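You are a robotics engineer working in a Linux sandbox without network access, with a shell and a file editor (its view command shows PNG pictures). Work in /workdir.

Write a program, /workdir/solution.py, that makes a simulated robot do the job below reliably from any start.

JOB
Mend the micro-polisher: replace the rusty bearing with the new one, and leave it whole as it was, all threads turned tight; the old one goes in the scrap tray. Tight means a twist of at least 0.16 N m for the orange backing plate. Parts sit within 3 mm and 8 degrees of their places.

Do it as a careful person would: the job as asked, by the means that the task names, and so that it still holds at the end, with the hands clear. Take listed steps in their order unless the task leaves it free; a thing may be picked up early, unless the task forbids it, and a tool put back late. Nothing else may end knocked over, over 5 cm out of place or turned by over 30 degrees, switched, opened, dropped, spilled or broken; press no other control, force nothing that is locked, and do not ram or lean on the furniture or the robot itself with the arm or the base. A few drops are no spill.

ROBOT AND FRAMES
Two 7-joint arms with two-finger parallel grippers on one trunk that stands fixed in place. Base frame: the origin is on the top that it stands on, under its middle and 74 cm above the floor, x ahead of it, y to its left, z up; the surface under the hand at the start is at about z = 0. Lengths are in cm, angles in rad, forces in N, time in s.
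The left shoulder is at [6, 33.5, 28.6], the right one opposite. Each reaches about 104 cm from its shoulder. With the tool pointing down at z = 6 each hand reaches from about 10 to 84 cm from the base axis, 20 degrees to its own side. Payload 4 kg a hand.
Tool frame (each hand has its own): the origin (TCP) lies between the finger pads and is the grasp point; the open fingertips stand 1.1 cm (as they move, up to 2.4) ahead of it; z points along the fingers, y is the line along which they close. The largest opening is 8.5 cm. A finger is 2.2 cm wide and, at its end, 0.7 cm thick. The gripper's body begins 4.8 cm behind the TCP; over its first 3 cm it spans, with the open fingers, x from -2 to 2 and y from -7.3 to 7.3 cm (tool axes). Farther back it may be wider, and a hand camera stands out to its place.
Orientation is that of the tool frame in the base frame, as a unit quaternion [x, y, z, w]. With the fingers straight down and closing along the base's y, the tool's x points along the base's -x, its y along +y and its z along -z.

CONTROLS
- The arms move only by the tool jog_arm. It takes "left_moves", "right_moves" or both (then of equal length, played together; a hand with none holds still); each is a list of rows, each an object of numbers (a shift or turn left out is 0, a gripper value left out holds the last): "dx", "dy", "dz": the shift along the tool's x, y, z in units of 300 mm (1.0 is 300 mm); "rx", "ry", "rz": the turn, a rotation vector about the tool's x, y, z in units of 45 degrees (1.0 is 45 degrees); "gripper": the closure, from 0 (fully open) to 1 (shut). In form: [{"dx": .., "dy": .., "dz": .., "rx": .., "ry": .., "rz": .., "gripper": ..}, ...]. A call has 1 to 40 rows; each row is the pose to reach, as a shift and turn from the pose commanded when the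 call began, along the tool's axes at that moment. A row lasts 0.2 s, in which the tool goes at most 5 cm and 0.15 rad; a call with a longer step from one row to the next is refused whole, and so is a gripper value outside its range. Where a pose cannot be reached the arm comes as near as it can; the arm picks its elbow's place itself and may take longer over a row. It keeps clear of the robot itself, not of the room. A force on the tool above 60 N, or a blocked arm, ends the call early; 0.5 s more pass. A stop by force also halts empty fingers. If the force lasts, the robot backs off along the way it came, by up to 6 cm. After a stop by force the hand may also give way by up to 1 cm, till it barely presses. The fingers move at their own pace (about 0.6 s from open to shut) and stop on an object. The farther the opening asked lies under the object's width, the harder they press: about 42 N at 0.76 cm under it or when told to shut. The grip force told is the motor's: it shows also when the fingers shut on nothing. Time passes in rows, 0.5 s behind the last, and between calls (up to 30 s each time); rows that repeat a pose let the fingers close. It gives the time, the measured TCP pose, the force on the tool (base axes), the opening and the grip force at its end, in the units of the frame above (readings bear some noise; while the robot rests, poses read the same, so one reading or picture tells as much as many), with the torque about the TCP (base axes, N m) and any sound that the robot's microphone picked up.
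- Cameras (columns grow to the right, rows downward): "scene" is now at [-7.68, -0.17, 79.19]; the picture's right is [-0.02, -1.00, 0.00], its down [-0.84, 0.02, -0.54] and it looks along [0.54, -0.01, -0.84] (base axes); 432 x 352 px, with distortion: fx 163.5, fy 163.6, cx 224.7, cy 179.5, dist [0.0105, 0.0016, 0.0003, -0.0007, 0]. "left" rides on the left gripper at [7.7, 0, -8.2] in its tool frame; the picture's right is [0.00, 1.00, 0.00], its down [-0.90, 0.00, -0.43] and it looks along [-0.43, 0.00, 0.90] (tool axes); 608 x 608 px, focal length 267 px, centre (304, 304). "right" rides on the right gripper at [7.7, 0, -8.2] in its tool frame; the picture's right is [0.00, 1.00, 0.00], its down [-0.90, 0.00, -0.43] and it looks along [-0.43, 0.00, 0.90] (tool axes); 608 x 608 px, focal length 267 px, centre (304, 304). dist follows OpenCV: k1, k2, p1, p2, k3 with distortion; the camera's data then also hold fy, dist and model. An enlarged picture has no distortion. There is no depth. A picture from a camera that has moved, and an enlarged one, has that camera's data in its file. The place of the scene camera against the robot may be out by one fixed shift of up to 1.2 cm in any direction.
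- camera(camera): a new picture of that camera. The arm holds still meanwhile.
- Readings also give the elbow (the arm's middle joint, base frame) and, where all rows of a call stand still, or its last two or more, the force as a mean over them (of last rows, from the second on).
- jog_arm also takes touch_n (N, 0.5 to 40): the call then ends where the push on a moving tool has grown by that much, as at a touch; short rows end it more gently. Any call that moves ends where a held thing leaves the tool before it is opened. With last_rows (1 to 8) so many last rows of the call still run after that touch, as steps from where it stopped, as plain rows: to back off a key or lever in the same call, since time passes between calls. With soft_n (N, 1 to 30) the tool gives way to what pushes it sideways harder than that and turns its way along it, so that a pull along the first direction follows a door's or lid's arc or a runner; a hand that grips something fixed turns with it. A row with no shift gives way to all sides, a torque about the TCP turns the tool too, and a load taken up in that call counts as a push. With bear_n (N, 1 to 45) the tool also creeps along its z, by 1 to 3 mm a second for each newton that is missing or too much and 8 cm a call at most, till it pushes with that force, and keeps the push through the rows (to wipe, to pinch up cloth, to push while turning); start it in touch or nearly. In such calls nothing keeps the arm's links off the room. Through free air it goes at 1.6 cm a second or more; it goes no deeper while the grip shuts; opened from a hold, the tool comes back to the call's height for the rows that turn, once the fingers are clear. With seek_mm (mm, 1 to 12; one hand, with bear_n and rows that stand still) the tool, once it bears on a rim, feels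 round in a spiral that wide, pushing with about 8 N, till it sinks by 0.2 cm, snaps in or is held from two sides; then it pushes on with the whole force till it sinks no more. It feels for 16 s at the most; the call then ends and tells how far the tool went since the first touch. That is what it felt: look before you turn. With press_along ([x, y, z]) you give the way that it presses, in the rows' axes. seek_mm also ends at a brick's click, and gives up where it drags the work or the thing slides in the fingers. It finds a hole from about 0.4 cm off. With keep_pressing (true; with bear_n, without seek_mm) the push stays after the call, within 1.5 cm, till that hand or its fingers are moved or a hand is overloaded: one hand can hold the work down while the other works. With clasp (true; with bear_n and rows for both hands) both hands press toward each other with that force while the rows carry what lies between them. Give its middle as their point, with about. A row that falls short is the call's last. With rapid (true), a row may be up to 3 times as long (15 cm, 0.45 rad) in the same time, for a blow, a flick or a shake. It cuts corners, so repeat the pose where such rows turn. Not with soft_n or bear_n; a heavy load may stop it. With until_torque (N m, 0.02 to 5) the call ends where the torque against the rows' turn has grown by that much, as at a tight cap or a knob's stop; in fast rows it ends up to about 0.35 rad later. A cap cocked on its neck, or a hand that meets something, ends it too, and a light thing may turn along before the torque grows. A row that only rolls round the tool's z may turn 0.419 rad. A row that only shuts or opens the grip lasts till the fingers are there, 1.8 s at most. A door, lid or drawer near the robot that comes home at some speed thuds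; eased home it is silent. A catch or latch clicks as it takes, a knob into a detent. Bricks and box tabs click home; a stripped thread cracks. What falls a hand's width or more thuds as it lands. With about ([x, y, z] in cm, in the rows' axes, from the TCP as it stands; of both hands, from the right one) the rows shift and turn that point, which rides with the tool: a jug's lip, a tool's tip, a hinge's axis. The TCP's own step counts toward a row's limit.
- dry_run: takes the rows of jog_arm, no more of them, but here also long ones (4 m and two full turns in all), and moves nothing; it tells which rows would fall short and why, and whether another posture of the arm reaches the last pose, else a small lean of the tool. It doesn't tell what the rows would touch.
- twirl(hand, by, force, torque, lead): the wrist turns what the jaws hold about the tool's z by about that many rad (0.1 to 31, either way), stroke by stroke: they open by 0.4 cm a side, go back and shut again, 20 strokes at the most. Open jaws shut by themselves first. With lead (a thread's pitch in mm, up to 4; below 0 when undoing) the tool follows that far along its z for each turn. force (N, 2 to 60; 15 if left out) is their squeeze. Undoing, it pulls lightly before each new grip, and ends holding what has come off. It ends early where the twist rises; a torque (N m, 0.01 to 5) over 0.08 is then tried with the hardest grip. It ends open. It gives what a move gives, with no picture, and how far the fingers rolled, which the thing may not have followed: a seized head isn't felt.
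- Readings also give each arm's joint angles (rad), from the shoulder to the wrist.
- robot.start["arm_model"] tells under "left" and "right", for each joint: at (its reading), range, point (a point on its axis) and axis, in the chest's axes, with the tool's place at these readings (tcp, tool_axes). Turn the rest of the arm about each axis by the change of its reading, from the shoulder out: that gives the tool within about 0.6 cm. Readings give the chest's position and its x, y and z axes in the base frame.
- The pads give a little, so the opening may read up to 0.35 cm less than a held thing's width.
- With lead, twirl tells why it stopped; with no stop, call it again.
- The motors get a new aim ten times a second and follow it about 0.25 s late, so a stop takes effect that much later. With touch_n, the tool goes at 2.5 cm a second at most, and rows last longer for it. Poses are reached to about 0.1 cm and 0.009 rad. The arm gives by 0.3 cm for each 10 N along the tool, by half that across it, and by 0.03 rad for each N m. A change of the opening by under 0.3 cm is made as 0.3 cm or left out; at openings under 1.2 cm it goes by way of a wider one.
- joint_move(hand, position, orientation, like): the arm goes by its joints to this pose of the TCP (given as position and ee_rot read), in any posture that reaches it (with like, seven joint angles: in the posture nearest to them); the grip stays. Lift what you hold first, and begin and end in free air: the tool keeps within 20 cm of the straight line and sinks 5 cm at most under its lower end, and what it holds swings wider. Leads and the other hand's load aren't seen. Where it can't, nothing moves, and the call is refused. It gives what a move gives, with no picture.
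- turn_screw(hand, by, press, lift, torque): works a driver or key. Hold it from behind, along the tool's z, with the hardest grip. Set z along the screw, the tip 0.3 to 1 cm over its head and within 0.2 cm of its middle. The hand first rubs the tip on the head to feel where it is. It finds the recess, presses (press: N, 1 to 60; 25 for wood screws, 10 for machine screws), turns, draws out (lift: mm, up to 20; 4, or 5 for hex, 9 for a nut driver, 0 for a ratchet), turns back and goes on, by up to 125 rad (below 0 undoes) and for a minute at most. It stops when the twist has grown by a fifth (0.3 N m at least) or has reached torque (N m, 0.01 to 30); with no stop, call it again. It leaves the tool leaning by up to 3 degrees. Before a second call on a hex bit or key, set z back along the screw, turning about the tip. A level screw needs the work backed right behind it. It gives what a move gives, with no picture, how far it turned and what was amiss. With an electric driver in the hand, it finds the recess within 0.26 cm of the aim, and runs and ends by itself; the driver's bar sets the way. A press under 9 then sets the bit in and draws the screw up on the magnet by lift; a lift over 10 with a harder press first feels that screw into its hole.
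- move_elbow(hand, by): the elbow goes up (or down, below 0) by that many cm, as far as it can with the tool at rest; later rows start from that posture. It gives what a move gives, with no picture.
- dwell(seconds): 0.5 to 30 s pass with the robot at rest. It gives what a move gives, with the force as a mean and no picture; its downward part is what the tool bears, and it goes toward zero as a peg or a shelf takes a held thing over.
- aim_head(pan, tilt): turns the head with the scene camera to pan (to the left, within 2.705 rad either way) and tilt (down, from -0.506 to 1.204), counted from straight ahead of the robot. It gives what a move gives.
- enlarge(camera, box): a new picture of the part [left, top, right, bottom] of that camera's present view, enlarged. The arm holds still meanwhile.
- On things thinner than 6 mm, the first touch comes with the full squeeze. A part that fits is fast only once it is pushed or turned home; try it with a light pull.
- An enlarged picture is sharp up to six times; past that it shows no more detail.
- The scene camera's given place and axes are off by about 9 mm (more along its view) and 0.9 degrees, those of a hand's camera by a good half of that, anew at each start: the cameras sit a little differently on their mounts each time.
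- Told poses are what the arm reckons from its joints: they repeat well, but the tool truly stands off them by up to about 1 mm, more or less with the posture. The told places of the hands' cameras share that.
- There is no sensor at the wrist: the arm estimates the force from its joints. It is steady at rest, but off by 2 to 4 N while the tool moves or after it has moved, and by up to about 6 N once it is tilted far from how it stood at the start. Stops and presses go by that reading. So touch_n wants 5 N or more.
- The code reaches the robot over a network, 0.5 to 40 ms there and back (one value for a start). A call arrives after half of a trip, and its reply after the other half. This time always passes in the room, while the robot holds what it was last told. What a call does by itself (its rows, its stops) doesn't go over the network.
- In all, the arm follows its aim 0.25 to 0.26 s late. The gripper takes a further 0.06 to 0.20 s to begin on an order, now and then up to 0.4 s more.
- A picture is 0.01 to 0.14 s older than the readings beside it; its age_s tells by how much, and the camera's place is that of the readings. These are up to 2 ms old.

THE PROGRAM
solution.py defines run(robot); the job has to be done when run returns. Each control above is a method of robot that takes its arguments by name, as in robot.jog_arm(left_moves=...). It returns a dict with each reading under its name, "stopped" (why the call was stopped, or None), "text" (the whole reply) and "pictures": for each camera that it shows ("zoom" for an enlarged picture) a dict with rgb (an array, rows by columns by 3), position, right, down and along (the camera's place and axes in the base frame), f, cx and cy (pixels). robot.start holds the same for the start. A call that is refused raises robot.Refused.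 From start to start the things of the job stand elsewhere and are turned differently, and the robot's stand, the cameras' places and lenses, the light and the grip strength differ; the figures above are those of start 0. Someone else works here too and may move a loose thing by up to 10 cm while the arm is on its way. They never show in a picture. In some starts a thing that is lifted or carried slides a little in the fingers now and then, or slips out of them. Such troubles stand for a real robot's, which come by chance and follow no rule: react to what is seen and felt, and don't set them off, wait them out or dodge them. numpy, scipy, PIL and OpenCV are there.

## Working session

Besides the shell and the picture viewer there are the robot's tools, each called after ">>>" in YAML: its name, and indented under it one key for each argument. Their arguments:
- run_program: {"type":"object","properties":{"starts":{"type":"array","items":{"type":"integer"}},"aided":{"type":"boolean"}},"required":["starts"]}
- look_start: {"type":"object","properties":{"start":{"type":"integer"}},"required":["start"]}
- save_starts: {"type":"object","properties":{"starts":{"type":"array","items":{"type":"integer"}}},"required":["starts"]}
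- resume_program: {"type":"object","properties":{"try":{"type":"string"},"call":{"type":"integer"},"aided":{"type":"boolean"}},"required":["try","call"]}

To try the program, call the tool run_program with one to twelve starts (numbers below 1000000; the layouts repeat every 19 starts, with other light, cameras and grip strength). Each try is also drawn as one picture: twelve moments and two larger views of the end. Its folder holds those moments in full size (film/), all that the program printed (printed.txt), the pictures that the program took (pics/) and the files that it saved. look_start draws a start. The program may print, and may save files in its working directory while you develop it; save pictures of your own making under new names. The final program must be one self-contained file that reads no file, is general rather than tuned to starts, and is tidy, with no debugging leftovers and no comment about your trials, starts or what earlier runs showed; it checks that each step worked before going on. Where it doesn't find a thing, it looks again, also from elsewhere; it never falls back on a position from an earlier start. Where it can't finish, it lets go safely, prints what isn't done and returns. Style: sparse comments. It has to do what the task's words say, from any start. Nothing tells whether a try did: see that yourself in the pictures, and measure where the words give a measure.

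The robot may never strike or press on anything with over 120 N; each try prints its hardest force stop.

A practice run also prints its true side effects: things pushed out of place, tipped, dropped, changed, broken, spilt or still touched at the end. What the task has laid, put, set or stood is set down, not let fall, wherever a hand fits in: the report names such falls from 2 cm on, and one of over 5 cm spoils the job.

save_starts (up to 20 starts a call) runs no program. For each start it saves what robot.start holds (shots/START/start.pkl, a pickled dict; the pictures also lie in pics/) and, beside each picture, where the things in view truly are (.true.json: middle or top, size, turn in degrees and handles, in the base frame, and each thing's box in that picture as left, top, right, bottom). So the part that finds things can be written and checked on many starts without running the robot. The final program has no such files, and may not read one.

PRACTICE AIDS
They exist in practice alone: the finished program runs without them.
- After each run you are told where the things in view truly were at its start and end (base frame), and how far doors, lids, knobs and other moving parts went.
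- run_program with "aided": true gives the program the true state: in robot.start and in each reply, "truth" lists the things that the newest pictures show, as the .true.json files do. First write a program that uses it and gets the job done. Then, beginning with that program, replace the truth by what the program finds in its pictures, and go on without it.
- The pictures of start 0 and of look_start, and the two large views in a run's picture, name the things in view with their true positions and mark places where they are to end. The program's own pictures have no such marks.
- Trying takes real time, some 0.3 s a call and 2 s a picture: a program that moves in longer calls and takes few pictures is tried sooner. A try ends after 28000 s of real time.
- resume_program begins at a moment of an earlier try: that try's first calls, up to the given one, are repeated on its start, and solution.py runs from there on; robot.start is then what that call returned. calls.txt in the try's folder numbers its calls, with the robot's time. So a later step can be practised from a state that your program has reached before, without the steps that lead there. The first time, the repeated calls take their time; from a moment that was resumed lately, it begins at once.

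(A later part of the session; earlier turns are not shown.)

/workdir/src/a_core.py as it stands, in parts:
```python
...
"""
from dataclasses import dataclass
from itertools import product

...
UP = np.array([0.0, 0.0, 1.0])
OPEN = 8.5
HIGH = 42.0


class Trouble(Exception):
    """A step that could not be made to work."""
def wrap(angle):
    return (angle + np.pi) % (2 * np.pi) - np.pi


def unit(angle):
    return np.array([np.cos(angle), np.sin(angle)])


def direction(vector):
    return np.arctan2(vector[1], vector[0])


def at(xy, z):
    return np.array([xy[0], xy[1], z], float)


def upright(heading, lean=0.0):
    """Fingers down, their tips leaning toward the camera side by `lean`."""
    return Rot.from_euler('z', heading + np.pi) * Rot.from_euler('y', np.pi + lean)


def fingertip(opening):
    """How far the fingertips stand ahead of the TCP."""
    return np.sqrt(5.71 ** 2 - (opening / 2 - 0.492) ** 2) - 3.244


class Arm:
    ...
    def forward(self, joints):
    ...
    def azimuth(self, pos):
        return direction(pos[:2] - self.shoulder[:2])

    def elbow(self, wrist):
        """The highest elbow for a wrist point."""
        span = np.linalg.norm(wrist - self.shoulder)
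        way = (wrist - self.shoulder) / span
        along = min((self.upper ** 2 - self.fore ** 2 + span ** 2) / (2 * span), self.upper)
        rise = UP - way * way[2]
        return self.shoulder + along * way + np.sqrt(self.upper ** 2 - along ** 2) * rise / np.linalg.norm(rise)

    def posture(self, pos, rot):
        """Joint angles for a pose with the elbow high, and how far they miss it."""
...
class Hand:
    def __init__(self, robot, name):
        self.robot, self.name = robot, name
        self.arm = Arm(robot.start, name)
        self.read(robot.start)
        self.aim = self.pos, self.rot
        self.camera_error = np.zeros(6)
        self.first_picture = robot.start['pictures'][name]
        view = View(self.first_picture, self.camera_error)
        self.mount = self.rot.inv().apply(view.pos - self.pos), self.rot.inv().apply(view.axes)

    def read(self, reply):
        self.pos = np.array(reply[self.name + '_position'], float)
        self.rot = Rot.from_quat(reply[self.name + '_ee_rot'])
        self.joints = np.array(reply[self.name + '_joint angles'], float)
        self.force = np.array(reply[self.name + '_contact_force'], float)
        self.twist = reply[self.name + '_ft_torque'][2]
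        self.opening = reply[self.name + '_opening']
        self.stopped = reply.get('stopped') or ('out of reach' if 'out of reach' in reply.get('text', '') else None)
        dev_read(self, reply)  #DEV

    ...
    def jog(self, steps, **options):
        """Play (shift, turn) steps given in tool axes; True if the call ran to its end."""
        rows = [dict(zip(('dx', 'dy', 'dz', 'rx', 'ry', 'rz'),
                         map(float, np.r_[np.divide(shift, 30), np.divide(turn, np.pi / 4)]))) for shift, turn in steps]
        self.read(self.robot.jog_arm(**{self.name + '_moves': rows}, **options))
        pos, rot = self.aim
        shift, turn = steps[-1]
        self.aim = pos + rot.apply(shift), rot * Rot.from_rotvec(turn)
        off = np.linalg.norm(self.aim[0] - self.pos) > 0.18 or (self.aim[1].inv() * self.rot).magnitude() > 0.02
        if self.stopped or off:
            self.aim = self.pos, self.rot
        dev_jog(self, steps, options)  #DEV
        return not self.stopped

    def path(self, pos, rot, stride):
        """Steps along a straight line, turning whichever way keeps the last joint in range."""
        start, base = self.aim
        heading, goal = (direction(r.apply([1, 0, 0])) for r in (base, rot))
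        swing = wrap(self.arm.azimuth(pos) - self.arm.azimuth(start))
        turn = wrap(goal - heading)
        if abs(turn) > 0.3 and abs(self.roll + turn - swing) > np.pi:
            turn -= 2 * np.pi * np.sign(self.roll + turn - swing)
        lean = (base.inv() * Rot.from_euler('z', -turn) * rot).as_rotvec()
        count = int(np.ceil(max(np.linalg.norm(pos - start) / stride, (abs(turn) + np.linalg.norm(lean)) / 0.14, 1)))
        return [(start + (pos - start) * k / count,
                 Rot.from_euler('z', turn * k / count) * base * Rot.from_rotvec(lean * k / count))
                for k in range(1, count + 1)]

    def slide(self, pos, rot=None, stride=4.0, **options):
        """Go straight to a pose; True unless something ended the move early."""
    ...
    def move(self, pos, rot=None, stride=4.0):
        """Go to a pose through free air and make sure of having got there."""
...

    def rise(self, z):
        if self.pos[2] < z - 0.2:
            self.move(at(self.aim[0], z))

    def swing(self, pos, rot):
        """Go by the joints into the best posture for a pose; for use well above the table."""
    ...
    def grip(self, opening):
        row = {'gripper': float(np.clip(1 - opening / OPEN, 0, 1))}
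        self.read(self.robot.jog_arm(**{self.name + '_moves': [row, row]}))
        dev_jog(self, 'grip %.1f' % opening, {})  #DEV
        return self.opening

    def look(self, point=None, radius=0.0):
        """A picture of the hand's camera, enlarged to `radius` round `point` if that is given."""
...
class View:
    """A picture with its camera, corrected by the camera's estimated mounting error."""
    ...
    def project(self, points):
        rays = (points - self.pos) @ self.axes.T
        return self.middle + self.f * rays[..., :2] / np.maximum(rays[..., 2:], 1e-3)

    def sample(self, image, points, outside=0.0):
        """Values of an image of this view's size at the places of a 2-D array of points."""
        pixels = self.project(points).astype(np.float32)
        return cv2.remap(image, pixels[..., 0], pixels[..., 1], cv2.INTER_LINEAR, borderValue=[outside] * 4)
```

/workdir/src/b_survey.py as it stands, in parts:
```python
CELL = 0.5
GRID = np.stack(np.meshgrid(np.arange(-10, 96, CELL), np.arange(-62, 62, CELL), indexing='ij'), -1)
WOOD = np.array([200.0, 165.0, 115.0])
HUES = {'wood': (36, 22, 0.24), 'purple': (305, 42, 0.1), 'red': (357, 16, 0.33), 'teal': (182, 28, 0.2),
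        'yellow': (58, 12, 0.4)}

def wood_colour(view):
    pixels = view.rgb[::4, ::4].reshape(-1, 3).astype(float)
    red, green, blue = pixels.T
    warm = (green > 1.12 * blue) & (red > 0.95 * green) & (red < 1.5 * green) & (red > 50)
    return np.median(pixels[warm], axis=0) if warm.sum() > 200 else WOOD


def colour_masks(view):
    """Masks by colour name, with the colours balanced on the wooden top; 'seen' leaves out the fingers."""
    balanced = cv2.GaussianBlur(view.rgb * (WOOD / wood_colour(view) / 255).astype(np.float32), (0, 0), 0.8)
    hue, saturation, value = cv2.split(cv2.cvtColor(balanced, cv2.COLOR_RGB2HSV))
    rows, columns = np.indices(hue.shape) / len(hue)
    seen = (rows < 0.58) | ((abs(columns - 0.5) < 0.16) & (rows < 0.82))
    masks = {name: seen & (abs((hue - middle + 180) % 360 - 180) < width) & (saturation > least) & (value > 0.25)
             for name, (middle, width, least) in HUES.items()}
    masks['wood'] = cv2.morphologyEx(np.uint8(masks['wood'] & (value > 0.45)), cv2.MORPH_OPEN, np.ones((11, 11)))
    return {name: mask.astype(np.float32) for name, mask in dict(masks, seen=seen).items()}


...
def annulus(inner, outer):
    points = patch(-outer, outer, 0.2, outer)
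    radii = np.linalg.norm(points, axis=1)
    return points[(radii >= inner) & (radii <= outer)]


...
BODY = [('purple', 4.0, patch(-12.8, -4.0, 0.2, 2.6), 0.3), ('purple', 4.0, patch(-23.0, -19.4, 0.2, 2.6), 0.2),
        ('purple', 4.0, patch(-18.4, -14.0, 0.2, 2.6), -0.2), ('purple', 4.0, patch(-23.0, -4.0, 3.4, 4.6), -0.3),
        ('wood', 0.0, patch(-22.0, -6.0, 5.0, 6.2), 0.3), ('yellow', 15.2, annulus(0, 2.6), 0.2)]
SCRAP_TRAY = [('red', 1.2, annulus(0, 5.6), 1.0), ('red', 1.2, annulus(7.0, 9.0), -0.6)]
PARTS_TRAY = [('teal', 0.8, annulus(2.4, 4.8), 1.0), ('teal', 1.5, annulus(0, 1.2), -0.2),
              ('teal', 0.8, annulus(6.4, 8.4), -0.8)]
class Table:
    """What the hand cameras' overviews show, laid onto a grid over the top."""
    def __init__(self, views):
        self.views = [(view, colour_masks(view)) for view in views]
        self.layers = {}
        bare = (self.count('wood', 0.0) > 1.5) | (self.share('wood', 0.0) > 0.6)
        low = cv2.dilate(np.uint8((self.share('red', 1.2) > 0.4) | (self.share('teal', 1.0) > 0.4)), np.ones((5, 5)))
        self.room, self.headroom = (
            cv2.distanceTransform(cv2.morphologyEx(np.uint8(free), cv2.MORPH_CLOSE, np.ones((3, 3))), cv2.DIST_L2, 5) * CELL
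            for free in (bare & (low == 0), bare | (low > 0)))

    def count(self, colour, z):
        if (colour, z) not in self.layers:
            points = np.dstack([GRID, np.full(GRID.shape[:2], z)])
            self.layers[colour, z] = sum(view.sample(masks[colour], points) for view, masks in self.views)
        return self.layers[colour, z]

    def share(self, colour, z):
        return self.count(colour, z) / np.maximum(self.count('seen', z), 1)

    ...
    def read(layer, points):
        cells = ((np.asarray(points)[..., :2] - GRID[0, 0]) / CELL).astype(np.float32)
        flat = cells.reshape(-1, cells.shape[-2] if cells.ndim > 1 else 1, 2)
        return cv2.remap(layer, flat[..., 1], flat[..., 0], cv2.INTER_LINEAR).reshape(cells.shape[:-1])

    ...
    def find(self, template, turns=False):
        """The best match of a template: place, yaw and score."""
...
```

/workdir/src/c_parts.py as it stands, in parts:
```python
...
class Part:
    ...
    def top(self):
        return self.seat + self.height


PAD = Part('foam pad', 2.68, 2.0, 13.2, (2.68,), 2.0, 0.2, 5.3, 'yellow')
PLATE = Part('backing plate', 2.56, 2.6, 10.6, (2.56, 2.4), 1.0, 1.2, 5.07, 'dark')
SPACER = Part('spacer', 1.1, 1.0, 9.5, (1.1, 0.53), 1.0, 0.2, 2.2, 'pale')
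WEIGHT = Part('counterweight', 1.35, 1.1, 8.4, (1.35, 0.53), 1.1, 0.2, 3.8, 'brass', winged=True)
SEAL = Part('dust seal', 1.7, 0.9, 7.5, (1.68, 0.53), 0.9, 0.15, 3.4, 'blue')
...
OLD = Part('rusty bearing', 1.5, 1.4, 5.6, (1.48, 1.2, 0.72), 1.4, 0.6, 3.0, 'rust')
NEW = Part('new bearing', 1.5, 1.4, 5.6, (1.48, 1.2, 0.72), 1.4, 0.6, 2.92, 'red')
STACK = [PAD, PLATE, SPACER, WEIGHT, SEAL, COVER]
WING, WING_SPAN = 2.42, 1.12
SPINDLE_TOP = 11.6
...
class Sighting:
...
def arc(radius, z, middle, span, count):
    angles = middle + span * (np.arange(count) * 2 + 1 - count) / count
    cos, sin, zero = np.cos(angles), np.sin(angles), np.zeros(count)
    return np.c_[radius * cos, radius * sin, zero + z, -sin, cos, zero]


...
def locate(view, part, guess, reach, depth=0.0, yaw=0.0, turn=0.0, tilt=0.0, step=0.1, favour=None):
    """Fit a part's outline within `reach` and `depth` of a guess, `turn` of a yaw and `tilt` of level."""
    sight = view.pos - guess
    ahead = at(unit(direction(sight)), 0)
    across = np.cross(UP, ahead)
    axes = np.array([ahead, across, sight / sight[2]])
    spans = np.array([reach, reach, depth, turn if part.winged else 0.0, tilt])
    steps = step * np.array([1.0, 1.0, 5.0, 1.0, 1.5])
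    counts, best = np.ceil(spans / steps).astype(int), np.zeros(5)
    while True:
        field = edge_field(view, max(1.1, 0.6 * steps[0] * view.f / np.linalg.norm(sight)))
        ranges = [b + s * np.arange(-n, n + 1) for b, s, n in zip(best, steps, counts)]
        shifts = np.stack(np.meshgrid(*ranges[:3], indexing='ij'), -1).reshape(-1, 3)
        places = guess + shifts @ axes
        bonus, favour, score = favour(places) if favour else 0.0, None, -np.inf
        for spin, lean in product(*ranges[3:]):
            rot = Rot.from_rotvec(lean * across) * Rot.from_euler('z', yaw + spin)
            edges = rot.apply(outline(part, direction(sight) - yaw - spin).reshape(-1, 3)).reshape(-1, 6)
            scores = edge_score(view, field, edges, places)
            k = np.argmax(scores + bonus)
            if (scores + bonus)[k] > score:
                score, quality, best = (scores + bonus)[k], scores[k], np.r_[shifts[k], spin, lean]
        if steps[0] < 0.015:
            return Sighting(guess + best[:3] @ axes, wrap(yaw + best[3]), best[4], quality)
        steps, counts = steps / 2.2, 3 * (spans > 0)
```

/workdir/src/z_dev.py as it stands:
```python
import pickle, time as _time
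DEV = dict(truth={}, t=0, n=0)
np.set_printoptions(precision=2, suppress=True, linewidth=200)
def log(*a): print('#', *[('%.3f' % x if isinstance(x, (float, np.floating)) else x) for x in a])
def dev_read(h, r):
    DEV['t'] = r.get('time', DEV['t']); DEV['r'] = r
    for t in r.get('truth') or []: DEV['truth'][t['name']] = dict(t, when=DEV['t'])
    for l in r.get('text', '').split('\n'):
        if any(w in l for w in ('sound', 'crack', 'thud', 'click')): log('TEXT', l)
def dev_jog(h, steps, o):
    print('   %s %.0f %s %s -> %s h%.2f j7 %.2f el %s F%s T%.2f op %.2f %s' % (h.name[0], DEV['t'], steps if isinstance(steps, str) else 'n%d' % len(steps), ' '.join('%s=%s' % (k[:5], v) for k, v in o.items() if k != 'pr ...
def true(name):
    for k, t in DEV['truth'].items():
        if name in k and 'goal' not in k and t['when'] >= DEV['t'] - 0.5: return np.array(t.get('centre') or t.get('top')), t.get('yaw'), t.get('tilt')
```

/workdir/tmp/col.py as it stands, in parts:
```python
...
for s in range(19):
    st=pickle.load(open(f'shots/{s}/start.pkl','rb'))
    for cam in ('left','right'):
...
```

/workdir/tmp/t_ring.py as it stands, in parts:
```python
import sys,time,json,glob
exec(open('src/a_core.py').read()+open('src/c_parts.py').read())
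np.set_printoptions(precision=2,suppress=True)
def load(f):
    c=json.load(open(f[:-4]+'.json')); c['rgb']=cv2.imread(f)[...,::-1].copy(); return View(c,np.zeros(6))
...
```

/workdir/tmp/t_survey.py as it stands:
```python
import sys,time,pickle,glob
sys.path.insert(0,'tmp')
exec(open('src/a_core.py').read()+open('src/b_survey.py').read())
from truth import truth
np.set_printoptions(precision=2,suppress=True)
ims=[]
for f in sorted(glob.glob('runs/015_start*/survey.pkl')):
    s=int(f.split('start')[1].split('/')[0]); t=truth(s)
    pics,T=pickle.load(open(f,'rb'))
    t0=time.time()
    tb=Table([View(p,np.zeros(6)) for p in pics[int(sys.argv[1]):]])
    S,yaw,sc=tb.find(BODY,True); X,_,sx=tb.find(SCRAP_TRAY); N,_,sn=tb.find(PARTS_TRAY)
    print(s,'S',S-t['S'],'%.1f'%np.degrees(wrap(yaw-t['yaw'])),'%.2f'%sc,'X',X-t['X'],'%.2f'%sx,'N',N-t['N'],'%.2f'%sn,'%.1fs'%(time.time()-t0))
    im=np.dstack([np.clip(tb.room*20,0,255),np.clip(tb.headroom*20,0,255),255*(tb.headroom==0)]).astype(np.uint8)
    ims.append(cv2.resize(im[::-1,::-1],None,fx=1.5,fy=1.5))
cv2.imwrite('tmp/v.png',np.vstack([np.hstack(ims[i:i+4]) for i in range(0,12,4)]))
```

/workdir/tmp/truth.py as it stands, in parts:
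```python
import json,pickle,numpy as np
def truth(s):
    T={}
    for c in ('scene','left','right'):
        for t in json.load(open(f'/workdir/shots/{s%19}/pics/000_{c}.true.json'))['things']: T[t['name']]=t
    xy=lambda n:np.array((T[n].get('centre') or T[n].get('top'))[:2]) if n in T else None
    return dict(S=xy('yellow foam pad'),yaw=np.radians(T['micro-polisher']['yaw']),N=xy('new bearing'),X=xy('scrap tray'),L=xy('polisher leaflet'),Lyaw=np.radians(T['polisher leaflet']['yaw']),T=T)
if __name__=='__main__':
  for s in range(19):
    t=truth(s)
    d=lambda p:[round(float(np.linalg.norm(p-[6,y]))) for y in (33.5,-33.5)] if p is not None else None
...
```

View /workdir/tmp/v.png

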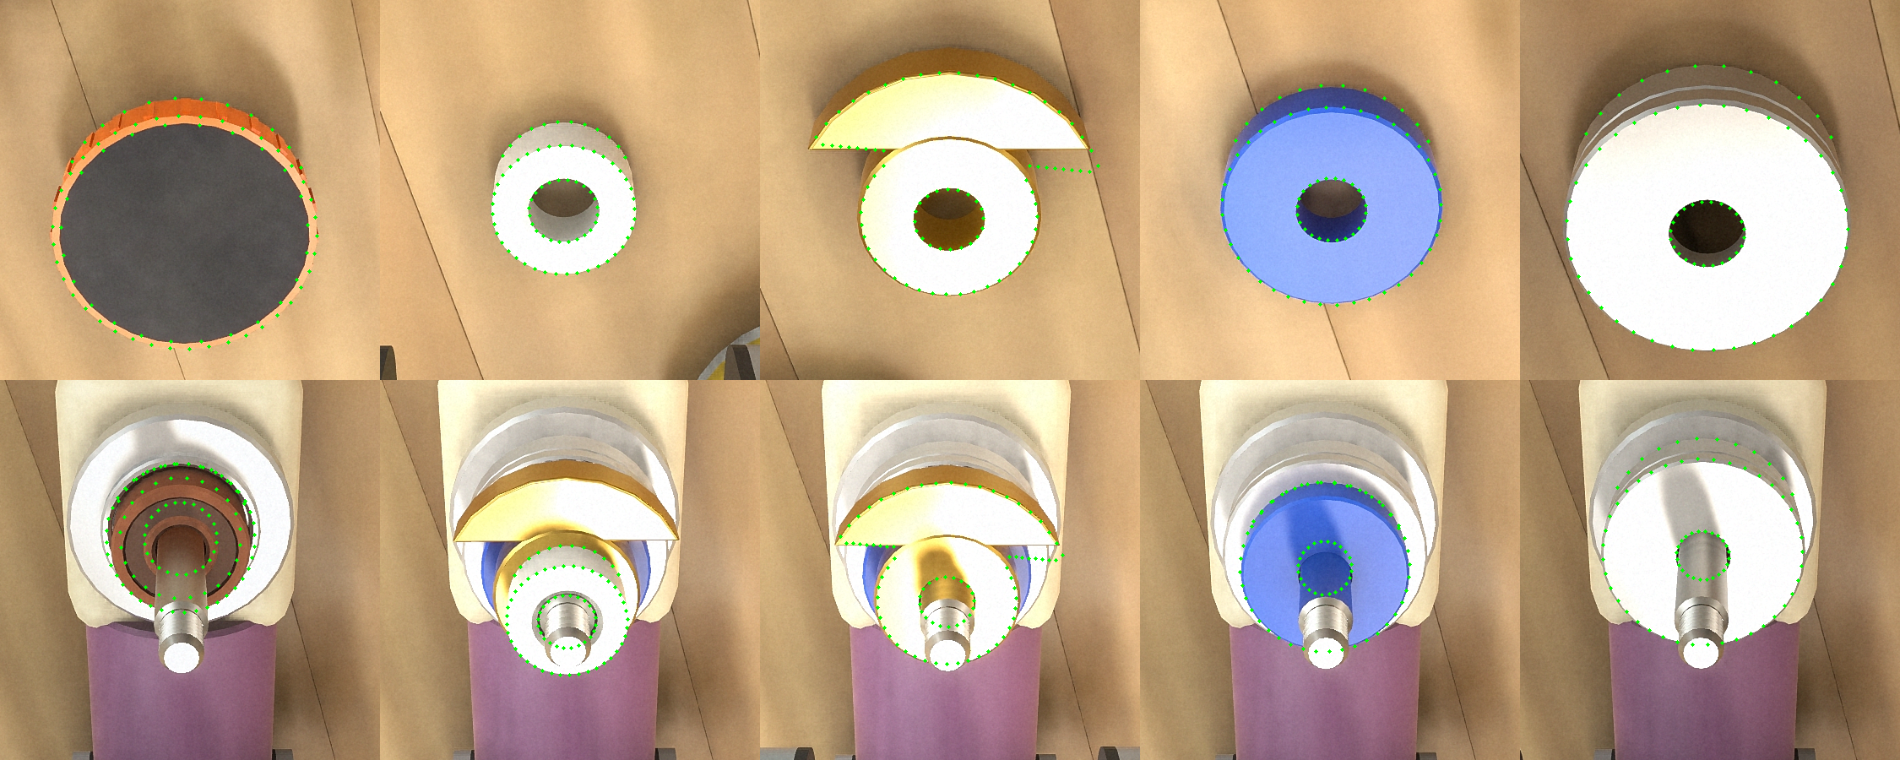

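```bash
cd /workdir
sed -n '/def run/,$p' tmp/e10.py; ./pr.sh 013 170 | head -40; ./pr.sh 012 170 | grep -v TRUE | sed -n '1,30p'
```

```text
def run(robot):
    R = Arm(robot, 'right'); L = Arm(robot, 'left')
    r = R.take(robot.jog_arm(right_moves=[{}] * 5, bear_n=6)); print(R.p, r['right_contact_force'])
    spin(R, 1.3, 6, bear_n=6)
    for k in range(12):
        quiet(R.grip, 6.2, 2); quiet(spin, R, -2.6, 7); quiet(R.grip, 0, 2)
        r = spin(R, 2.6, 13, dz=0.05, until_torque=0.25, **(dict(bear_n=6) if k < 2 else {}))
        q = robot.camera(camera='right'); show(q, 'plate')
        if r['stopped']: break
    for i in range(14):
        spin(R, 0.03, 1); 
        r = robot.dwell(seconds=0.5); print('    ', r['right_ft_torque'], r['left_ft_torque'], r['left_contact_force'])
        if i % 4 == 3: show(robot.camera(camera='right'), 'plate')
[49.8 -7.12 14.74] [-1.1, -0.6, 5.5]
spin 1.3 did 1.29 [49.77 -7.14 14.72] F [-1.7, -0.4, 5.2] T [0.14, 0.12, -0.1] L 0.13 5.07 517.3 
spin 2.6 did 2.60 [49.8 -7.13 14.27] F [-1.9, -2.5, 8.3] T [0.23, -0.04, -0.05] L -0.69 5.15 529.3 
 TRUE orange backing plate [49.8, -7.1, 12.3] yaw 121.0 tilt 0 [5.2, 5.1, 2.6]
spin 2.6 did 0.79 [49.76 -7.13 13.97] F [0.5, -1.1, -0.5] T [0.17, -0.08, 0.02] L -0.04 5.15 stopped in row 5 (hand): the torque grew by the amount asked; the commanded p
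 TRUE orange backing plate [49.8, -7.1, 12.3] yaw 76.0 tilt 0 [5.2, 5.1, 2.6]
spin 0.03 did 0.03 [49.75 -7.13 13.95] F [0.3, -0.7, -0.8] T [0.06, -0.04, -0.02] L -0.07 5.15 538.5 
 [0.06, -0.04, -0.04] [0.67, 0.54, -0.05] [0.9, 1.6, 20.7]
spin 0.03 did 0.03 [49.74 -7.13 13.95] F [1.4, -1.6, -1.0] T [0.27, 0.24, -0.05] L -0.09 5.15 540.2 
 [0.22, 0.18, -0.05] [0.55, 0.52, -0.04] [0.8, 1.9, 20.6]
spin 0.03 did 0.03 [49.74 -7.13 13.95] F [0.4, 0.1, -1.7] T [-0.03, -0.07, -0.06] L -0.2 5.15 541.9 
 [-0.01, -0.1, -0.06] [-0.04, -0.16, -0.29] [-1.0, 4.2, 21.4]
spin 0.03 did 0.04 [49.74 -7.14 13.95] F [0.3, -1.4, -0.8] T [0.02, 0.02, -0.06] L -0.18 5.15 543.6 
 [0.05, -0.02, -0.09] [-0.07, -0.19, -0.27] [-1.1, 4.2, 21.4]
 TRUE orange backing plate [49.8, -7.1, 12.3] yaw 69.0 tilt 0 [5.2, 5.1, 2.6]
spin 0.03 did 0.03 [49.73 -7.13 13.95] F [-0.5, -0.4, -2.0] T [0.03, -0.14, 0.03] L -0.27 5.15 545.3 
 [-0.03, -0.15, 0.03] [0.64, 0.42, -0.16] [0.4, 1.7, 20.4]
spin 0.03 did 0.03 [49.73 -7.13 13.95] F [-0.8, -0.1, -1.4] T [0.02, -0.22, 0.01] L -0.22 5.15 547.1 
 [0.02, -0.24, -0.01] [-0.5, -0.18, -0.29] [0.4, 4.0, 19.1]
spin 0.03 did 0.03 [49.73 -7.13 13.94] F [1.1, -1.8, -1.5] T [0.22, 0.09, 0.03] L -0.33 5.15 548.8 
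 [0.24, 0.06, 0.05] [-0.14, -0.17, -0.29] [-1.3, 4.5, 21.7]
spin 0.03 did 0.03 [49.72 -7.13 13.94] F [0.6, -2.6, -1.8] T [0.34, -0.05, 0.05] L -0.51 5.15 550.5 
 [0.34, -0.06, 0.04] [0.22, -0.16, -0.39] [-1.1, 4.0, 21.8]
 TRUE orange backing plate [49.8, -7.1, 12.3] yaw 62.0 tilt 0 [5.2, 5.1, 2.6]
spin 0.03 did 0.03 [49.72 -7.13 13.94] F [0.2, -0.3, -0.7] T [0.09, -0.03, 0.07] L -0.28 5.15 552.2 
 [0.01, -0.06, 0.07] [0.6, 0.44, -0.22] [0.4, 1.8, 20.5]
spin 0.03 did 0.03 [49.72 -7.13 13.94] F [-1.4, -1.5, -0.4] T [0.34, -0.22, 0.0] L -0.35 5.15 553.9 
 [0.35, -0.25, 0.0] [-0.03, -0.21, -0.48] [-1.3, 4.2, 21.3]
spin 0.03 did 0.03 [49.72 -7.12 13.94] F [0.5, -1.4, 0.3] T [0.23, 0.05, -0.01] L -0.18 5.15 555.6 
 [0.34, 0.1, -0.01] [-0.16, -0.19, -0.34] [0.1, 2.7, 18.7]
spin 0.03 did 0.03 [49.71 -7.13 13.94] F [1.0, -0.9, -1.0] T [0.16, 0.06, -0.07] L -0.43 5.15 557.4 
 [0.19, -0.02, -0.07] [0.87, 0.38, -0.23] [-1.2, 2.6, 23.2]
 TRUE orange backing plate [49.8, -7.1, 12.3] yaw 55.0 tilt 0 [5.2, 5.1, 2.6]
spin 0.03 did 0.03 [49.71 -7.12 13.94] F [-0.1, -1.3, -0.7] T [0.24, -0.14, -0.15] L -0.17 5.15 559.1 
 [0.3, -0.15, -0.16] [-0.44, -0.15, -0.34] [-0.1, 3.8, 19.5]
spin 0.03 did 0.04 [49.71 -7.12 13.94] F [0.7, -0.9, -0.2] T [0.07, 0.05, -0.17] L -0.26 5.15 560.8 
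 [0.05, 0.0, -0.14] [0.51, 0.49, -0.14] [0.2, 1.9, 20.4]
----- cover
grip 0 -> 0.0 27.0 [ 43.89 -28.92 2.58] F [0.5, -0.9, -1.6] T [0.11, -0.06, -0.21] 
go [49.84 -7.01 7.68] -> [49.79 -6.95 13.93] TOUCH F [0.7, -1.7, -0.3] T [0.25, 0.16, 0.13] op 0.0 27.4 t 439.0
 bottom at 11.35
grip 5.6 -> 5.63 0.1 [49.78 -6.94 13.96] F [0.1, -2.4, -1.4] T [0.43, -0.02, 0.18] 
----- seal
grip 0 -> 3.39 34.2 [ 51.85 -26.96 2.5 ] F [-0.4, -0.5, -1.3] T [-0.01, -0.01, 0.21] 
go [49.74 -7.11 9. ] -> [49.7 -7.04 13.68] TOUCH F [2.1, 0.1, -5.5] T [0.17, 0.11, -0.16] op 3.39 33.8 t 455.1
 bottom at 11.18
 bottom at 7.029999999999999 [-4.4, -1.5, 8.5] 458.6
 TEXT ["joints allow a turn about the tool's z of: [2.793, -4.712]"]
grip 4.8 -> 4.79 0.1 [49.69 -7.04 9.54] F [1.2, -0.8, 0.6] T [0.12, 0.17, -0.22] 
----- brass
grip 0 -> 3.81 33.5 [ 58.35 -24.13 2.45] F [1.0, -2.6, -0.8] T [0.47, 0.11, -0.05] 
go [50.22 -7.24 9.85] -> [50.21 -7.23 10.4 ] TOUCH F [1.0, -1.8, -1.3] T [0.3, -0.05, -0.09] op 3.81 33.7 t 477.2
 bottom at 7.95
grip 5.15 -> 5.21 0.0 [50.21 -7.23 10.41] F [1.1, -1.9, -0.7] T [0.31, -0.06, -0.09] 
----- spacer
grip 0 -> 2.21 33.9 [ 57.92 -17. 2.65] F [-0.2, -0.2, 0.0] T [-0.05, -0.01, -0.23] 
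go [49.74 -7.21 11.15] -> [49.75 -7.16 11.65] TOUCH F [0.9, 0.9, -1.1] T [0.04, -0.1, -0.13] op 2.21 33.8 t 494.9
 bottom at 9.0
grip 3.6 -> 3.61 0.0 [49.76 -7.25 11.65] F [0.7, 0.0, -1.0] T [0.01, -0.05, -0.19] 
----- plate
grip 0 -> 5.07 34.0 [ 44.05 -21.82 3.69] F [0.7, -1.2, 2.7] T [0.03, 0.03, 0.03] 
go [49.84 -7.21 13.29] -> [49.8 -7.1 14.76] TOUCH F [0.9, -0.5, -1.6] T [0.3, 0.05, -0.05] op 5.07 34.0 t 513.3
 bottom at 11.07
```

```bash
cd /workdir; cat > src/d_job.py <<'E'
TRAVEL = 20.0
SWING = 38.0
TRAY_FLOOR = 0.4
TALLEST = 27.0
GRIP_BACK, GRIP_HEIGHT, GRIP_LEAN, BARREL = 9.5, 4.0, 0.3, 5.2
OVERVIEWS = [(42, 18), (28, 16), (56, 14), (36, 30), (22, 8)]
HEADINGS = np.arange(24) * np.pi / 12
STROKE = 2.6
PITCH = 0.125


def hand_spheres(pos, rot, opening):
    half = opening / 2
    fingers = [(0, side * y, z, r) for y, z, r in ((half + 0.3, fingertip(opening) - 1.1, 1.1), (half + 1.2, -2.0, 1.6),
                                                   (2.6 + 0.33 * opening, -6.3, 2.0)) for side in (-1, 1)]
    spheres = np.array(fingers + [(7.7, 0, -10, 3.2)] + [(0, 0, -z, 4.0) for z in (10, 15, 20, 25)])
    return np.c_[pos + rot.apply(spheres[:, :3]), spheres[:, 3]]


def link_spheres(shoulder, elbow, wrist):
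    points = np.r_[np.linspace(shoulder, elbow, 8)[3:], np.linspace(elbow, wrist, 7)[1:]]
    return np.c_[points, np.full(len(points), 4.7)]


def gap(some, others):
    return (np.linalg.norm(some[:, None, :3] - others[:, :3], axis=2) - some[:, None, 3] - others[:, 3]).min()


def whole_arm(hand, joints, opening):
    tcp, tool, points = hand.arm.forward(joints)
    return np.r_[hand_spheres(tcp, Rot.from_matrix(tool), opening), link_spheres(*points[1:6:2])]


def wing_offset(part, yaw, heading):
    """From a part's axis to the point midway between the fingers that hold it."""
    across = unit(heading + np.pi / 2)
    return part.winged * np.sign(across @ unit(yaw)) * (WING - part.radius) / 2 * across


class Job:
    def __init__(self, robot):
        self.robot = robot
        self.hands = [Hand(robot, 'left'), Hand(robot, 'right')]
        self.holder, self.worker = self.hands
        self.lying = {}
        self.holding = False
        self.held = None
        self.todo = ['strip the spindle', 'change the bearing', 'rebuild the polisher', 'scrap the old bearing']

    # Finding things and room

    def survey(self):
        views = [View(hand.first_picture, hand.camera_error) for hand in self.hands if not hand.calibrated]
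        for hand in self.hands:
            hand.rise(HIGH)
        for count, (x, y) in enumerate(OVERVIEWS):
            for hand in self.hands:
                hand.swing(np.array([x, hand.arm.side * y, HIGH]), upright(-hand.arm.side * 0.3, 0.35))
            views += [hand.look() for hand in self.hands]
            if count:
                self.table = Table(views)
                found = [self.table.find(BODY, turns=True), self.table.find(SCRAP_TRAY), self.table.find(PARTS_TRAY)]
                log('survey', *found)  #DEV
                if min(score for _, _, score in found) > 0.55:
                    break
        else:
            if min(score for _, _, score in found) < 0.4:
                raise Trouble('the polisher or a tray was not found')
        (self.spindle, self.yaw, _), (self.scrap, _, _), (tray, _, _) = found
        self.lying.setdefault(NEW, tray)
        self.table.map_room(self.spindle, self.yaw)
        for hand, view in zip(self.hands, views[-2:]):
            hand.wood = wood_colour(view)
            self.rest(hand)

    def fixtures(self, without=None):
        body = [[*(self.spindle - back * unit(self.yaw)), 3.0, 3.4] for back in np.linspace(0, 20.5, 9)]
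        stack = [[*self.spindle, z, 2.7] for z in (7, 10, 13)]
        parts = [[*place, 0.8, WING if part.winged else part.radius] for part, place in self.lying.items()
                 if part is not without]
        return np.array(body + stack + parts)

    def clearance(self, hand, pos, heading, opening, obstacles):
        """The least gap round a hand and its arm at an upright pose; below 0 also where it cannot reach."""
        arm, wrist = hand.arm, pos + hand.arm.wrist * UP
        span = np.linalg.norm(wrist - arm.shoulder)
        spheres = np.r_[hand_spheres(pos, upright(heading), opening), link_spheres(arm.shoulder, arm.elbow(wrist), wrist)]
        heights = spheres[:, 2]
        room = np.maximum(self.table.read(self.table.headroom, spheres) + 0.2 * heights, heights - TALLEST)
        return min(gap(spheres, obstacles), (room - spheres[:, 3]).min(), span - 26.0, arm.upper + arm.fore - 1.5 - span,
                   10 * (2.6 - abs(wrap(heading - arm.azimuth(pos)))))

    def other_arm(self, hand):
        other = self.hands[hand is self.hands[0]]
        return whole_arm(other, other.joints, other.opening)

    def best_heading(self, hand, pos, opening, obstacles, headings=HEADINGS, liking=None):
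        """The heading with the most room, and that room."""
        liked = hand.heading if liking is None else liking
        gaps = np.array([self.clearance(hand, pos, heading, opening, obstacles) for heading in headings])
        fingers = np.array([[pos[:2] + side * (opening / 2 + 0.5) * unit(heading + np.pi / 2) for side in (-1, 1)]
                            for heading in headings])
        bare = np.minimum(self.table.read(self.table.room, fingers).min(1), 1.5)
        best = np.argmax(np.minimum(gaps, 3.0) + 0.5 * bare - 0.2 * abs(wrap(np.array(headings) - liked)))
        return wrap(headings[best]), gaps[best]

    def parking(self, hands, holder_arm):
        """A bare spot near the spindle that the given hands can work at, and its cost."""
        places = GRID[::3, ::3].reshape(-1, 2)
        room = self.table.read(self.table.room, places)
        fixtures = self.fixtures()
        apart = (np.linalg.norm(places[:, None] - fixtures[:, :2], axis=2) - fixtures[:, 3]).min(1)
        costs = (np.linalg.norm(places - self.spindle, axis=1) + 3 * np.maximum(9 - room, 0)
                 + 6 * np.maximum(7.5 - apart, 0))
        order = [k for k in np.argsort(costs) if room[k] > 4.5 and apart[k] > 5.0]
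        for least in (3.0, 1.0):
            for k in order[:500]:
                pos = at(places[k], 2.5)
                if all(self.clearance(hand, pos, self.heading if hand is self.worker else hand.arm.azimuth(pos), 7.0,
                                      np.r_[fixtures, holder_arm] if hand is self.worker else fixtures) > least
                       for hand in hands):
                    return places[k], costs[k]
        return None, np.inf

    def hold_pose(self):
        return at(self.spindle - GRIP_BACK * unit(self.yaw), GRIP_HEIGHT), upright(self.yaw + np.pi, -GRIP_LEAN)

    def plan(self, holder, worker):
        """Adopt a division of the work and tell how good it is."""
        self.holder, self.worker = holder, worker
        joints, miss = holder.arm.posture(*self.hold_pose())
        self.holder_arm = whole_arm(holder, joints, BARREL)
        pos = at(self.spindle, 9.0)
        headings = self.yaw + np.array([-1.57, -1.3, -1.05, 1.05, 1.3, 1.57])
        self.heading, room = self.best_heading(worker, pos, 4.6, self.holder_arm[11:], headings, worker.arm.azimuth(pos))
        arms = self.clearance(worker, at(self.spindle, TRAVEL), self.heading, 4.6, self.holder_arm[11:])
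        obstacles = np.r_[self.fixtures(NEW), self.holder_arm]
        self.direct = {part: self.best_heading(worker, at(place, 3.0), 5.0, obstacles)[1] > 1.5
                       for part, place in ((NEW, self.lying[NEW]), (OLD, self.scrap))}
        lying, cost = dict(self.lying), 0.0
        for part in STACK:
            self.lying[part], price = self.parking([worker], self.holder_arm)
            cost += min(price, 100.0)
            if price == np.inf:
                del self.lying[part]
        log('plan', holder.name, 'holds', joints, 'miss %.2f room %.1f arms %.1f cost %.0f' % (miss, room, arms, cost), list(self.direct.values()), 'heading', self.heading, [p for p in self.lying.values()])  #DEV
        self.trial = dict(self.lying)  #DEV
        self.lying = lying
        wrists = worker.arm.side * (self.spindle[1] - self.holder_arm[-1, 1])
        return (3 * min(room, 3.0) + min(arms, 8.0) + 0.3 * wrists + 2 * sum(self.direct.values())
                - 0.05 * cost - 30 * miss)

    def share_work(self):
        self.plan(*max([self.hands, self.hands[::-1]], key=lambda pair: self.plan(*pair)))

    # Getting about

    def rest(self, hand):
        hand.rise(SWING)
        hand.swing(np.array([48.0, hand.arm.side * 35.0, 58.0]), upright(0.0, 0.9))

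    def travel(self, hand, place, heading):
        goal, rot = at(place, TRAVEL), upright(heading)
        if hand.pos[2] > SWING - 1:
            hand.swing(at(place, SWING), rot)
        else:
            hand.rise(TRAVEL)
            other = self.other_arm(hand)
            tight = min(self.clearance(hand, p, direction(r.apply([1, 0, 0])), hand.opening, other)
                        for p, r in hand.path(goal, rot, 4.0))
            if tight < 1.0 and np.linalg.norm(hand.pos - goal) > 6:
                log('detour', tight)  #DEV
                if self.holding:
                    hand.move(at(self.spindle, TRAVEL), upright(self.heading))
                else:
                    hand.rise(SWING)
                    hand.move(at(place, SWING), rot)
        hand.move(goal, rot)

    def calibrate(self, hand):
        """Find the camera's mounting error, and the spindle, from several views of the pad; False if that fails."""
        hand.camera_error, seen = np.zeros(6), []
        facing = hand.arm.azimuth(self.spindle)
        centre = at(self.spindle, PAD.top)
        self.travel(hand, self.spindle, facing)
        for turn, back, side, height in ((0, 0, 0, 16), (-1.1, 0, 0, 5), (0, 5, 3, 8), (1.1, 0, 0, 5), (0, 0, -2, 5)):
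            heading = facing + turn
            hand.move(centre + at(side * unit(heading + np.pi / 2) - back * unit(heading), height), upright(heading))
            view = hand.look(centre, 5.0)
            sighting = locate(view, PAD, centre, 2.0, depth=0.8)
            log('cal', sighting, true('pad'))  #DEV
            if sighting.score < 0.3:
                return False
            seen.append((view, sighting.pos))

        def misfit(unknown):
            rows = [(View(view.picture, unknown[:6]).project(at(unknown[6:], PAD.top)) - view.project(pos))
                    * np.linalg.norm(pos - view.pos) / view.f / 0.04 for view, pos in seen]
            return np.r_[np.concatenate(rows), unknown[:3] / 0.4, unknown[3:6] / 0.008]

        fit = least_squares(misfit, np.r_[np.zeros(6), self.spindle], x_scale=[1, 1, 1, 0.03, 0.03, 0.03, 1, 1])
        log('calibrated', hand.name, fit.x[:3], fit.x[3:6] * 57.3, fit.x[6:], fit.fun)  #DEV
        if abs(fit.fun[:10]).max() > 4:
            return False
        hand.camera_error, self.spindle, hand.calibrated = fit.x[:6], fit.x[6:], True
        return True

    # Holding the polisher

    def take_hold(self):
        holder = self.holder
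        pos, rot = self.hold_pose()
        holder.swing(at(pos, SWING), rot)
        holder.move(at(pos, TRAVEL), rot)
        if holder.slide(at(pos, GRIP_HEIGHT + 0.2), rot, 0.6, touch_n=12):
            holder.move(pos, rot)
            if abs(holder.grip(0) - BARREL) < 0.3:
                holder.jog([STILL] * 8, bear_n=38, keep_pressing=True, press_along=rot.inv().apply(-UP).tolist())
                self.holding = True
                self.travel(self.worker, self.spindle, self.heading)
                seen = self.inspect(PAD, 1.5)
                if seen:
                    self.spindle = seen.pos[:2]
                    return True
        self.let_go()
        return False

    def let_go(self):
        self.rest(self.worker)
        if self.holding:
            self.holder.slide(self.holder.aim[0] + 0.1 * UP)
        self.holding = False
        self.holder.grip(OPEN)
        self.rest(self.holder)

    def set_up(self):
        for _ in range(4):
            self.survey()
            self.share_work()
            if not (self.worker.calibrated or self.calibrate(self.worker)):
                continue
            self.rest(self.worker)
            if not self.direct[NEW]:
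                if not (self.holder.calibrated or self.calibrate(self.holder)):
                    continue
                self.bring(self.holder, NEW, lambda: self.park(self.holder, NEW, self.hands))
                self.rest(self.holder)
            if self.take_hold():
                return
        raise Trouble('the polisher could not be held')

    # Loose parts

    def search(self, hand, part):
        """Places where a part may lie: its last one, then the best matches in views from around there."""
        last = self.lying[part]
        yield last
        tried = []
        for offset in [np.zeros(2)] * 2 + [reach * unit(k * np.pi / 2 + reach) for reach in (10, 20) for k in range(4)]:
            over = at(last + offset, TRAVEL)
            liking = hand.heading + (2.0 if tried and not offset.any() else 0.0)
            heading, room = self.best_heading(hand, over, hand.opening, self.other_arm(hand), liking=liking)
            if room < 0.5:
                continue
            self.travel(hand, over[:2], heading)
            centre = at(over, part.height)
            view = hand.look(centre, 14.0)
            known = [place for other, place in self.lying.items() if other is not part]
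            for _ in range(2):
                seen = locate(view, part, centre, 13.0, step=0.13,
                              favour=colour_favour(view, part, hand.wood, known + tried))
                log('search', part.name, seen, true(part.name))  #DEV
                tried.append(seen.pos[:2])
                if seen.score > 0.3:
                    yield seen.pos[:2]

    def sight(self, hand, part, place):
        """A close look for a loose part; gives its sighting and the height it stands on."""
        view = hand.look(at(place, part.height), part.radius + 3.0)
        seen = locate(view, part, at(place, part.height), 2.2, turn=np.pi, favour=colour_favour(view, part, hand.wood))
        around = at(seen.pos, TRAY_FLOOR) + np.c_[annulus(2.6, 3.2), np.zeros(len(annulus(2.6, 3.2)))]
        masks = colour_masks(view, hand.wood)
        floor = TRAY_FLOOR if view.sample(masks['teal'] + masks['red'], around[None]).mean() > 0.6 else 0.0
        ray = seen.pos - view.pos
        seen = locate(view, part, seen.pos + ray * floor / ray[2], 0.2, yaw=seen.yaw, turn=0.1, step=0.05)
        dev_seen('sight', view, part, seen)  #DEV
        return seen if seen.score > 0.4 else None

    def grasp_heading(self, hand, part, place, yaw=None):
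        headings = HEADINGS
        if yaw is not None and part.winged:
            holder = self.other_arm(hand)
            headings = [yaw + turn for turn in wrap(self.heading - self.yaw) + HEADINGS if abs(np.sin(turn)) > 0.85
                        and self.clearance(hand, at(self.spindle, 11.0), self.yaw + turn, 4.6, holder[11:]) > 0]
        obstacles = np.r_[self.fixtures(part), self.other_arm(hand)]
        liking = self.heading if hand is self.worker else hand.arm.azimuth(place)
        return self.best_heading(hand, at(place, 2.8), part.width + 2.0, obstacles, headings, liking)

    def pick(self, hand, part):
        """Take a loose part off the table or out of its tray."""
        for _ in range(6):
            hand.grip(min(part.width + 2.0, OPEN))
            for place in self.search(hand, part):
                heading, room = self.grasp_heading(hand, part, place)
                if room < -1.0:
                    continue
                self.travel(hand, place, heading)
                hand.move(at(place, part.height + 6.0))
                seen = self.sight(hand, part, place)
                if seen:
                    break
            else:
                raise Trouble(f'the {part.name} was not found within reach')
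            place = self.lying[part] = seen.pos[:2]
            heading, _ = self.grasp_heading(hand, part, place, seen.yaw)
            pos = at(place + wing_offset(part, seen.yaw, heading), seen.pos[2] - part.height + part.reach)
            hand.move(at(pos, part.height + 6.0), upright(heading))
            if self.close_on(hand, part, pos):
                self.turn = wrap(seen.yaw - heading)
                hand.slide(pos + 3.0 * UP, stride=0.7)
                if self.holds(hand, part):
                    del self.lying[part]
                    return
            hand.grip(min(part.width + 2.0, OPEN))
            hand.rise(part.height + 6.0)
        raise Trouble(f'the {part.name} could not be picked up')

    def holds(self, hand, part):
        if part is PAD:
            return hand.grip_force > 1.0
        return abs(hand.opening - part.width) < 0.3

    def close_on(self, hand, part, pos, squeeze=4.0):
        if not hand.slide(pos + 0.1 * UP, stride=0.5, touch_n=7) and hand.pos[2] > pos[2] + 0.3:
            return False
        hand.move(pos)
        hand.grip(squeeze if part is PAD else 0)
        self.held = part
        return self.holds(hand, part)

    def set_down(self, hand, part, place, floor=0.0):
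        """Lower a held part till it touches and let it go; False if something is in the way."""
        level = floor + part.reach
        self.lying[part] = place
        hand.move(at(place, level + 4.0))
        if self.holds(hand, part):
            hand.slide(at(place, level + 1.0), stride=0.5, touch_n=7)
        if not hand.stopped and self.holds(hand, part):
            hand.slide(at(place, level - 0.45), stride=0.15, touch_n=5)
        if self.holds(hand, part) and hand.pos[2] > level + 1.2:
            hand.rise(TRAVEL)
            return False
        hand.grip(min(part.width + 1.6, OPEN))
        self.held = None
        hand.rise(level + 4.0)
        return True

    def park(self, hand, part, hands=None):
        """Put the held part on a bare spot; if it slips out on the way, find where it has gone."""
        blocked = []
        for _ in range(4):
            place, _ = self.parking(hands or [hand], np.r_[self.holder_arm, np.reshape(blocked, (-1, 4))])
            if place is None:
                break
            self.travel(hand, place, self.heading if hand is self.worker else hand.arm.azimuth(place))
            if not self.holds(hand, part):
                return False
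            if self.set_down(hand, part, place):
                return hand.dropped is None
            blocked.append([*place, 1.0, 4.0])
            del self.lying[part]
        raise Trouble(f'there is no room to put the {part.name} down')

    def discard(self, hand):
        """Set the held old bearing down in the scrap tray and see that it is there."""
        for _ in range(3):
            obstacles = np.r_[self.fixtures(), self.other_arm(hand)]
            self.travel(hand, self.scrap, self.best_heading(hand, at(self.scrap, 3.0), 4.6, obstacles)[0])
            place, _, score = Table([hand.look()]).find(SCRAP_TRAY)
            log('scrap', place, score, true('scrap'))  #DEV
            if not self.holds(hand, OLD):
                return False
            if score > 0.5:
                moved, self.scrap = np.linalg.norm(place - self.scrap), place
                if moved < 2.0 and self.set_down(hand, OLD, place, TRAY_FLOOR):
                    hand.rise(OLD.height + 6.0)
                    seen = self.sight(hand, OLD, place)
                    return bool(seen) and seen.pos[2] > OLD.height + TRAY_FLOOR / 2
        raise Trouble('the scrap tray was not found')

    def bring(self, hand, part, deliver, in_hand=False):
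        """Pick a part up and deliver it, again and again if it gets lost on the way."""
        for _ in range(6):
            if not in_hand:
                self.pick(hand, part)
            hand.dropped, in_hand = None, False
            if deliver():
                return
            if hand.dropped is not None or part not in self.lying:
                self.lying[part] = (hand.pos if hand.dropped is None else hand.dropped)[:2]
            log('lost', part.name, self.lying[part])  #DEV
        raise Trouble(f'the {part.name} could not be brought to its place')

    # The spindle

    def inspect(self, part, reach=0.4):
        """Look at the top part on the spindle; None unless it sits there."""
        hand = self.worker
        hand.move(at(self.spindle, max(part.top, SPINDLE_TOP) + 3.0))
        top = at(self.spindle, part.top)
        view = hand.look(top + UP, max(part.radius + reach + 0.5, 3.5))
        seen = locate(view, part, top, reach, yaw=self.yaw, turn=0.3)
        dev_seen('inspect', view, part, seen)  #DEV
        return seen if seen.score > 0.3 else None

    def stroke_range(self):
        """The heading from which a clockwise stroke has the most room."""
        hand, pos = self.worker, at(self.spindle, 14.0)
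        starts = hand.arm.azimuth(pos) + STROKE / 2 + np.linspace(-0.9, 0.9, 7)
        room = [min(self.clearance(hand, pos, start - turn, 6.2, self.other_arm(hand))
                    for turn in np.linspace(0, STROKE, 9)) for start in starts]
        return starts[np.argmax(np.minimum(room, 3.0) - 0.1 * abs(starts - starts[3]))]

    def unscrew(self):
        hand = self.worker
        pos, start = at(self.spindle, PLATE.seat + PLATE.reach + 0.15), self.stroke_range() - STROKE
        hand.grip(6.6)
        hand.move(pos + 3.0 * UP, upright(start))
        if not self.close_on(hand, PLATE, pos):
            raise Trouble('the backing plate could not be gripped')
        for count in range(20):
            hand.turn(STROKE, 0.2, PITCH)
            if count >= 8:
                level = hand.pos[2]
                if hand.slide(at(pos, level + 1.4), stride=0.12, touch_n=6) or not self.holds(hand, PLATE):
                    return
            hand.grip(6.4)
            hand.move(pos, upright(start), spin=True)
            hand.grip(0)
        raise Trouble('the backing plate does not come off')

    def pull_off(self, part):
        hand = self.worker
        pos = at(self.spindle + wing_offset(part, self.yaw, self.heading), part.seat + part.reach)
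        clear = max(SPINDLE_TOP, part.seat) + part.reach + 1.5
        for _ in range(5):
            hand.grip(min(part.width + 1.6, OPEN))
            hand.move(at(pos, clear), upright(self.heading))
            if self.close_on(hand, part, pos, squeeze=2.5):
                hand.slide(at(pos, clear + 1.0), stride=0.3)
                if self.holds(hand, part):
                    return
        raise Trouble(f'the {part.name} does not come off')

    def strip(self):
        hand = self.worker
        for part in STACK + [OLD]:
            log('=== off', part.name)  #DEV
            self.travel(hand, self.spindle, self.heading)
            if part is not PAD:
                self.inspect(part)
            if part is PLATE:
                self.unscrew()
            else:
                self.pull_off(part)
            if part is OLD and self.direct[OLD]:
                self.bring(hand, part, lambda: self.discard(hand), in_hand=True)
            else:
                self.bring(hand, part, lambda: self.park(hand, part, self.hands if part is OLD else None), in_hand=True)

    def present(self, part):
        """Bring the held part over the spindle; gives the TCP's offset from its underside, or None."""
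        hand = self.worker
        heading = self.yaw - self.turn if part.winged else self.stroke_range() if part is PLATE else self.heading
        offset = at(wing_offset(part, self.yaw, heading), part.reach)
        self.travel(hand, self.spindle + offset[:2], heading)
        if not self.holds(hand, part):
            return None
        top = hand.pos - offset + part.height * UP
        view = hand.look(top, part.radius + 1.8)
        seen = locate(view, part, top, 0.8, depth=0.8, yaw=self.yaw, turn=0.2, tilt=0.25)
        dev_seen('held', view, part, seen)  #DEV
        log('offset', hand.pos - seen.pos + part.height * UP - offset)  #DEV
        if part is PAD or seen.score < 0.3:
            return offset
        ray = seen.pos - view.pos
        return hand.pos - (view.pos + ray * (top[2] - view.pos[2]) / ray[2]) + part.height * UP

    def put_on(self, part):
        hand = self.worker
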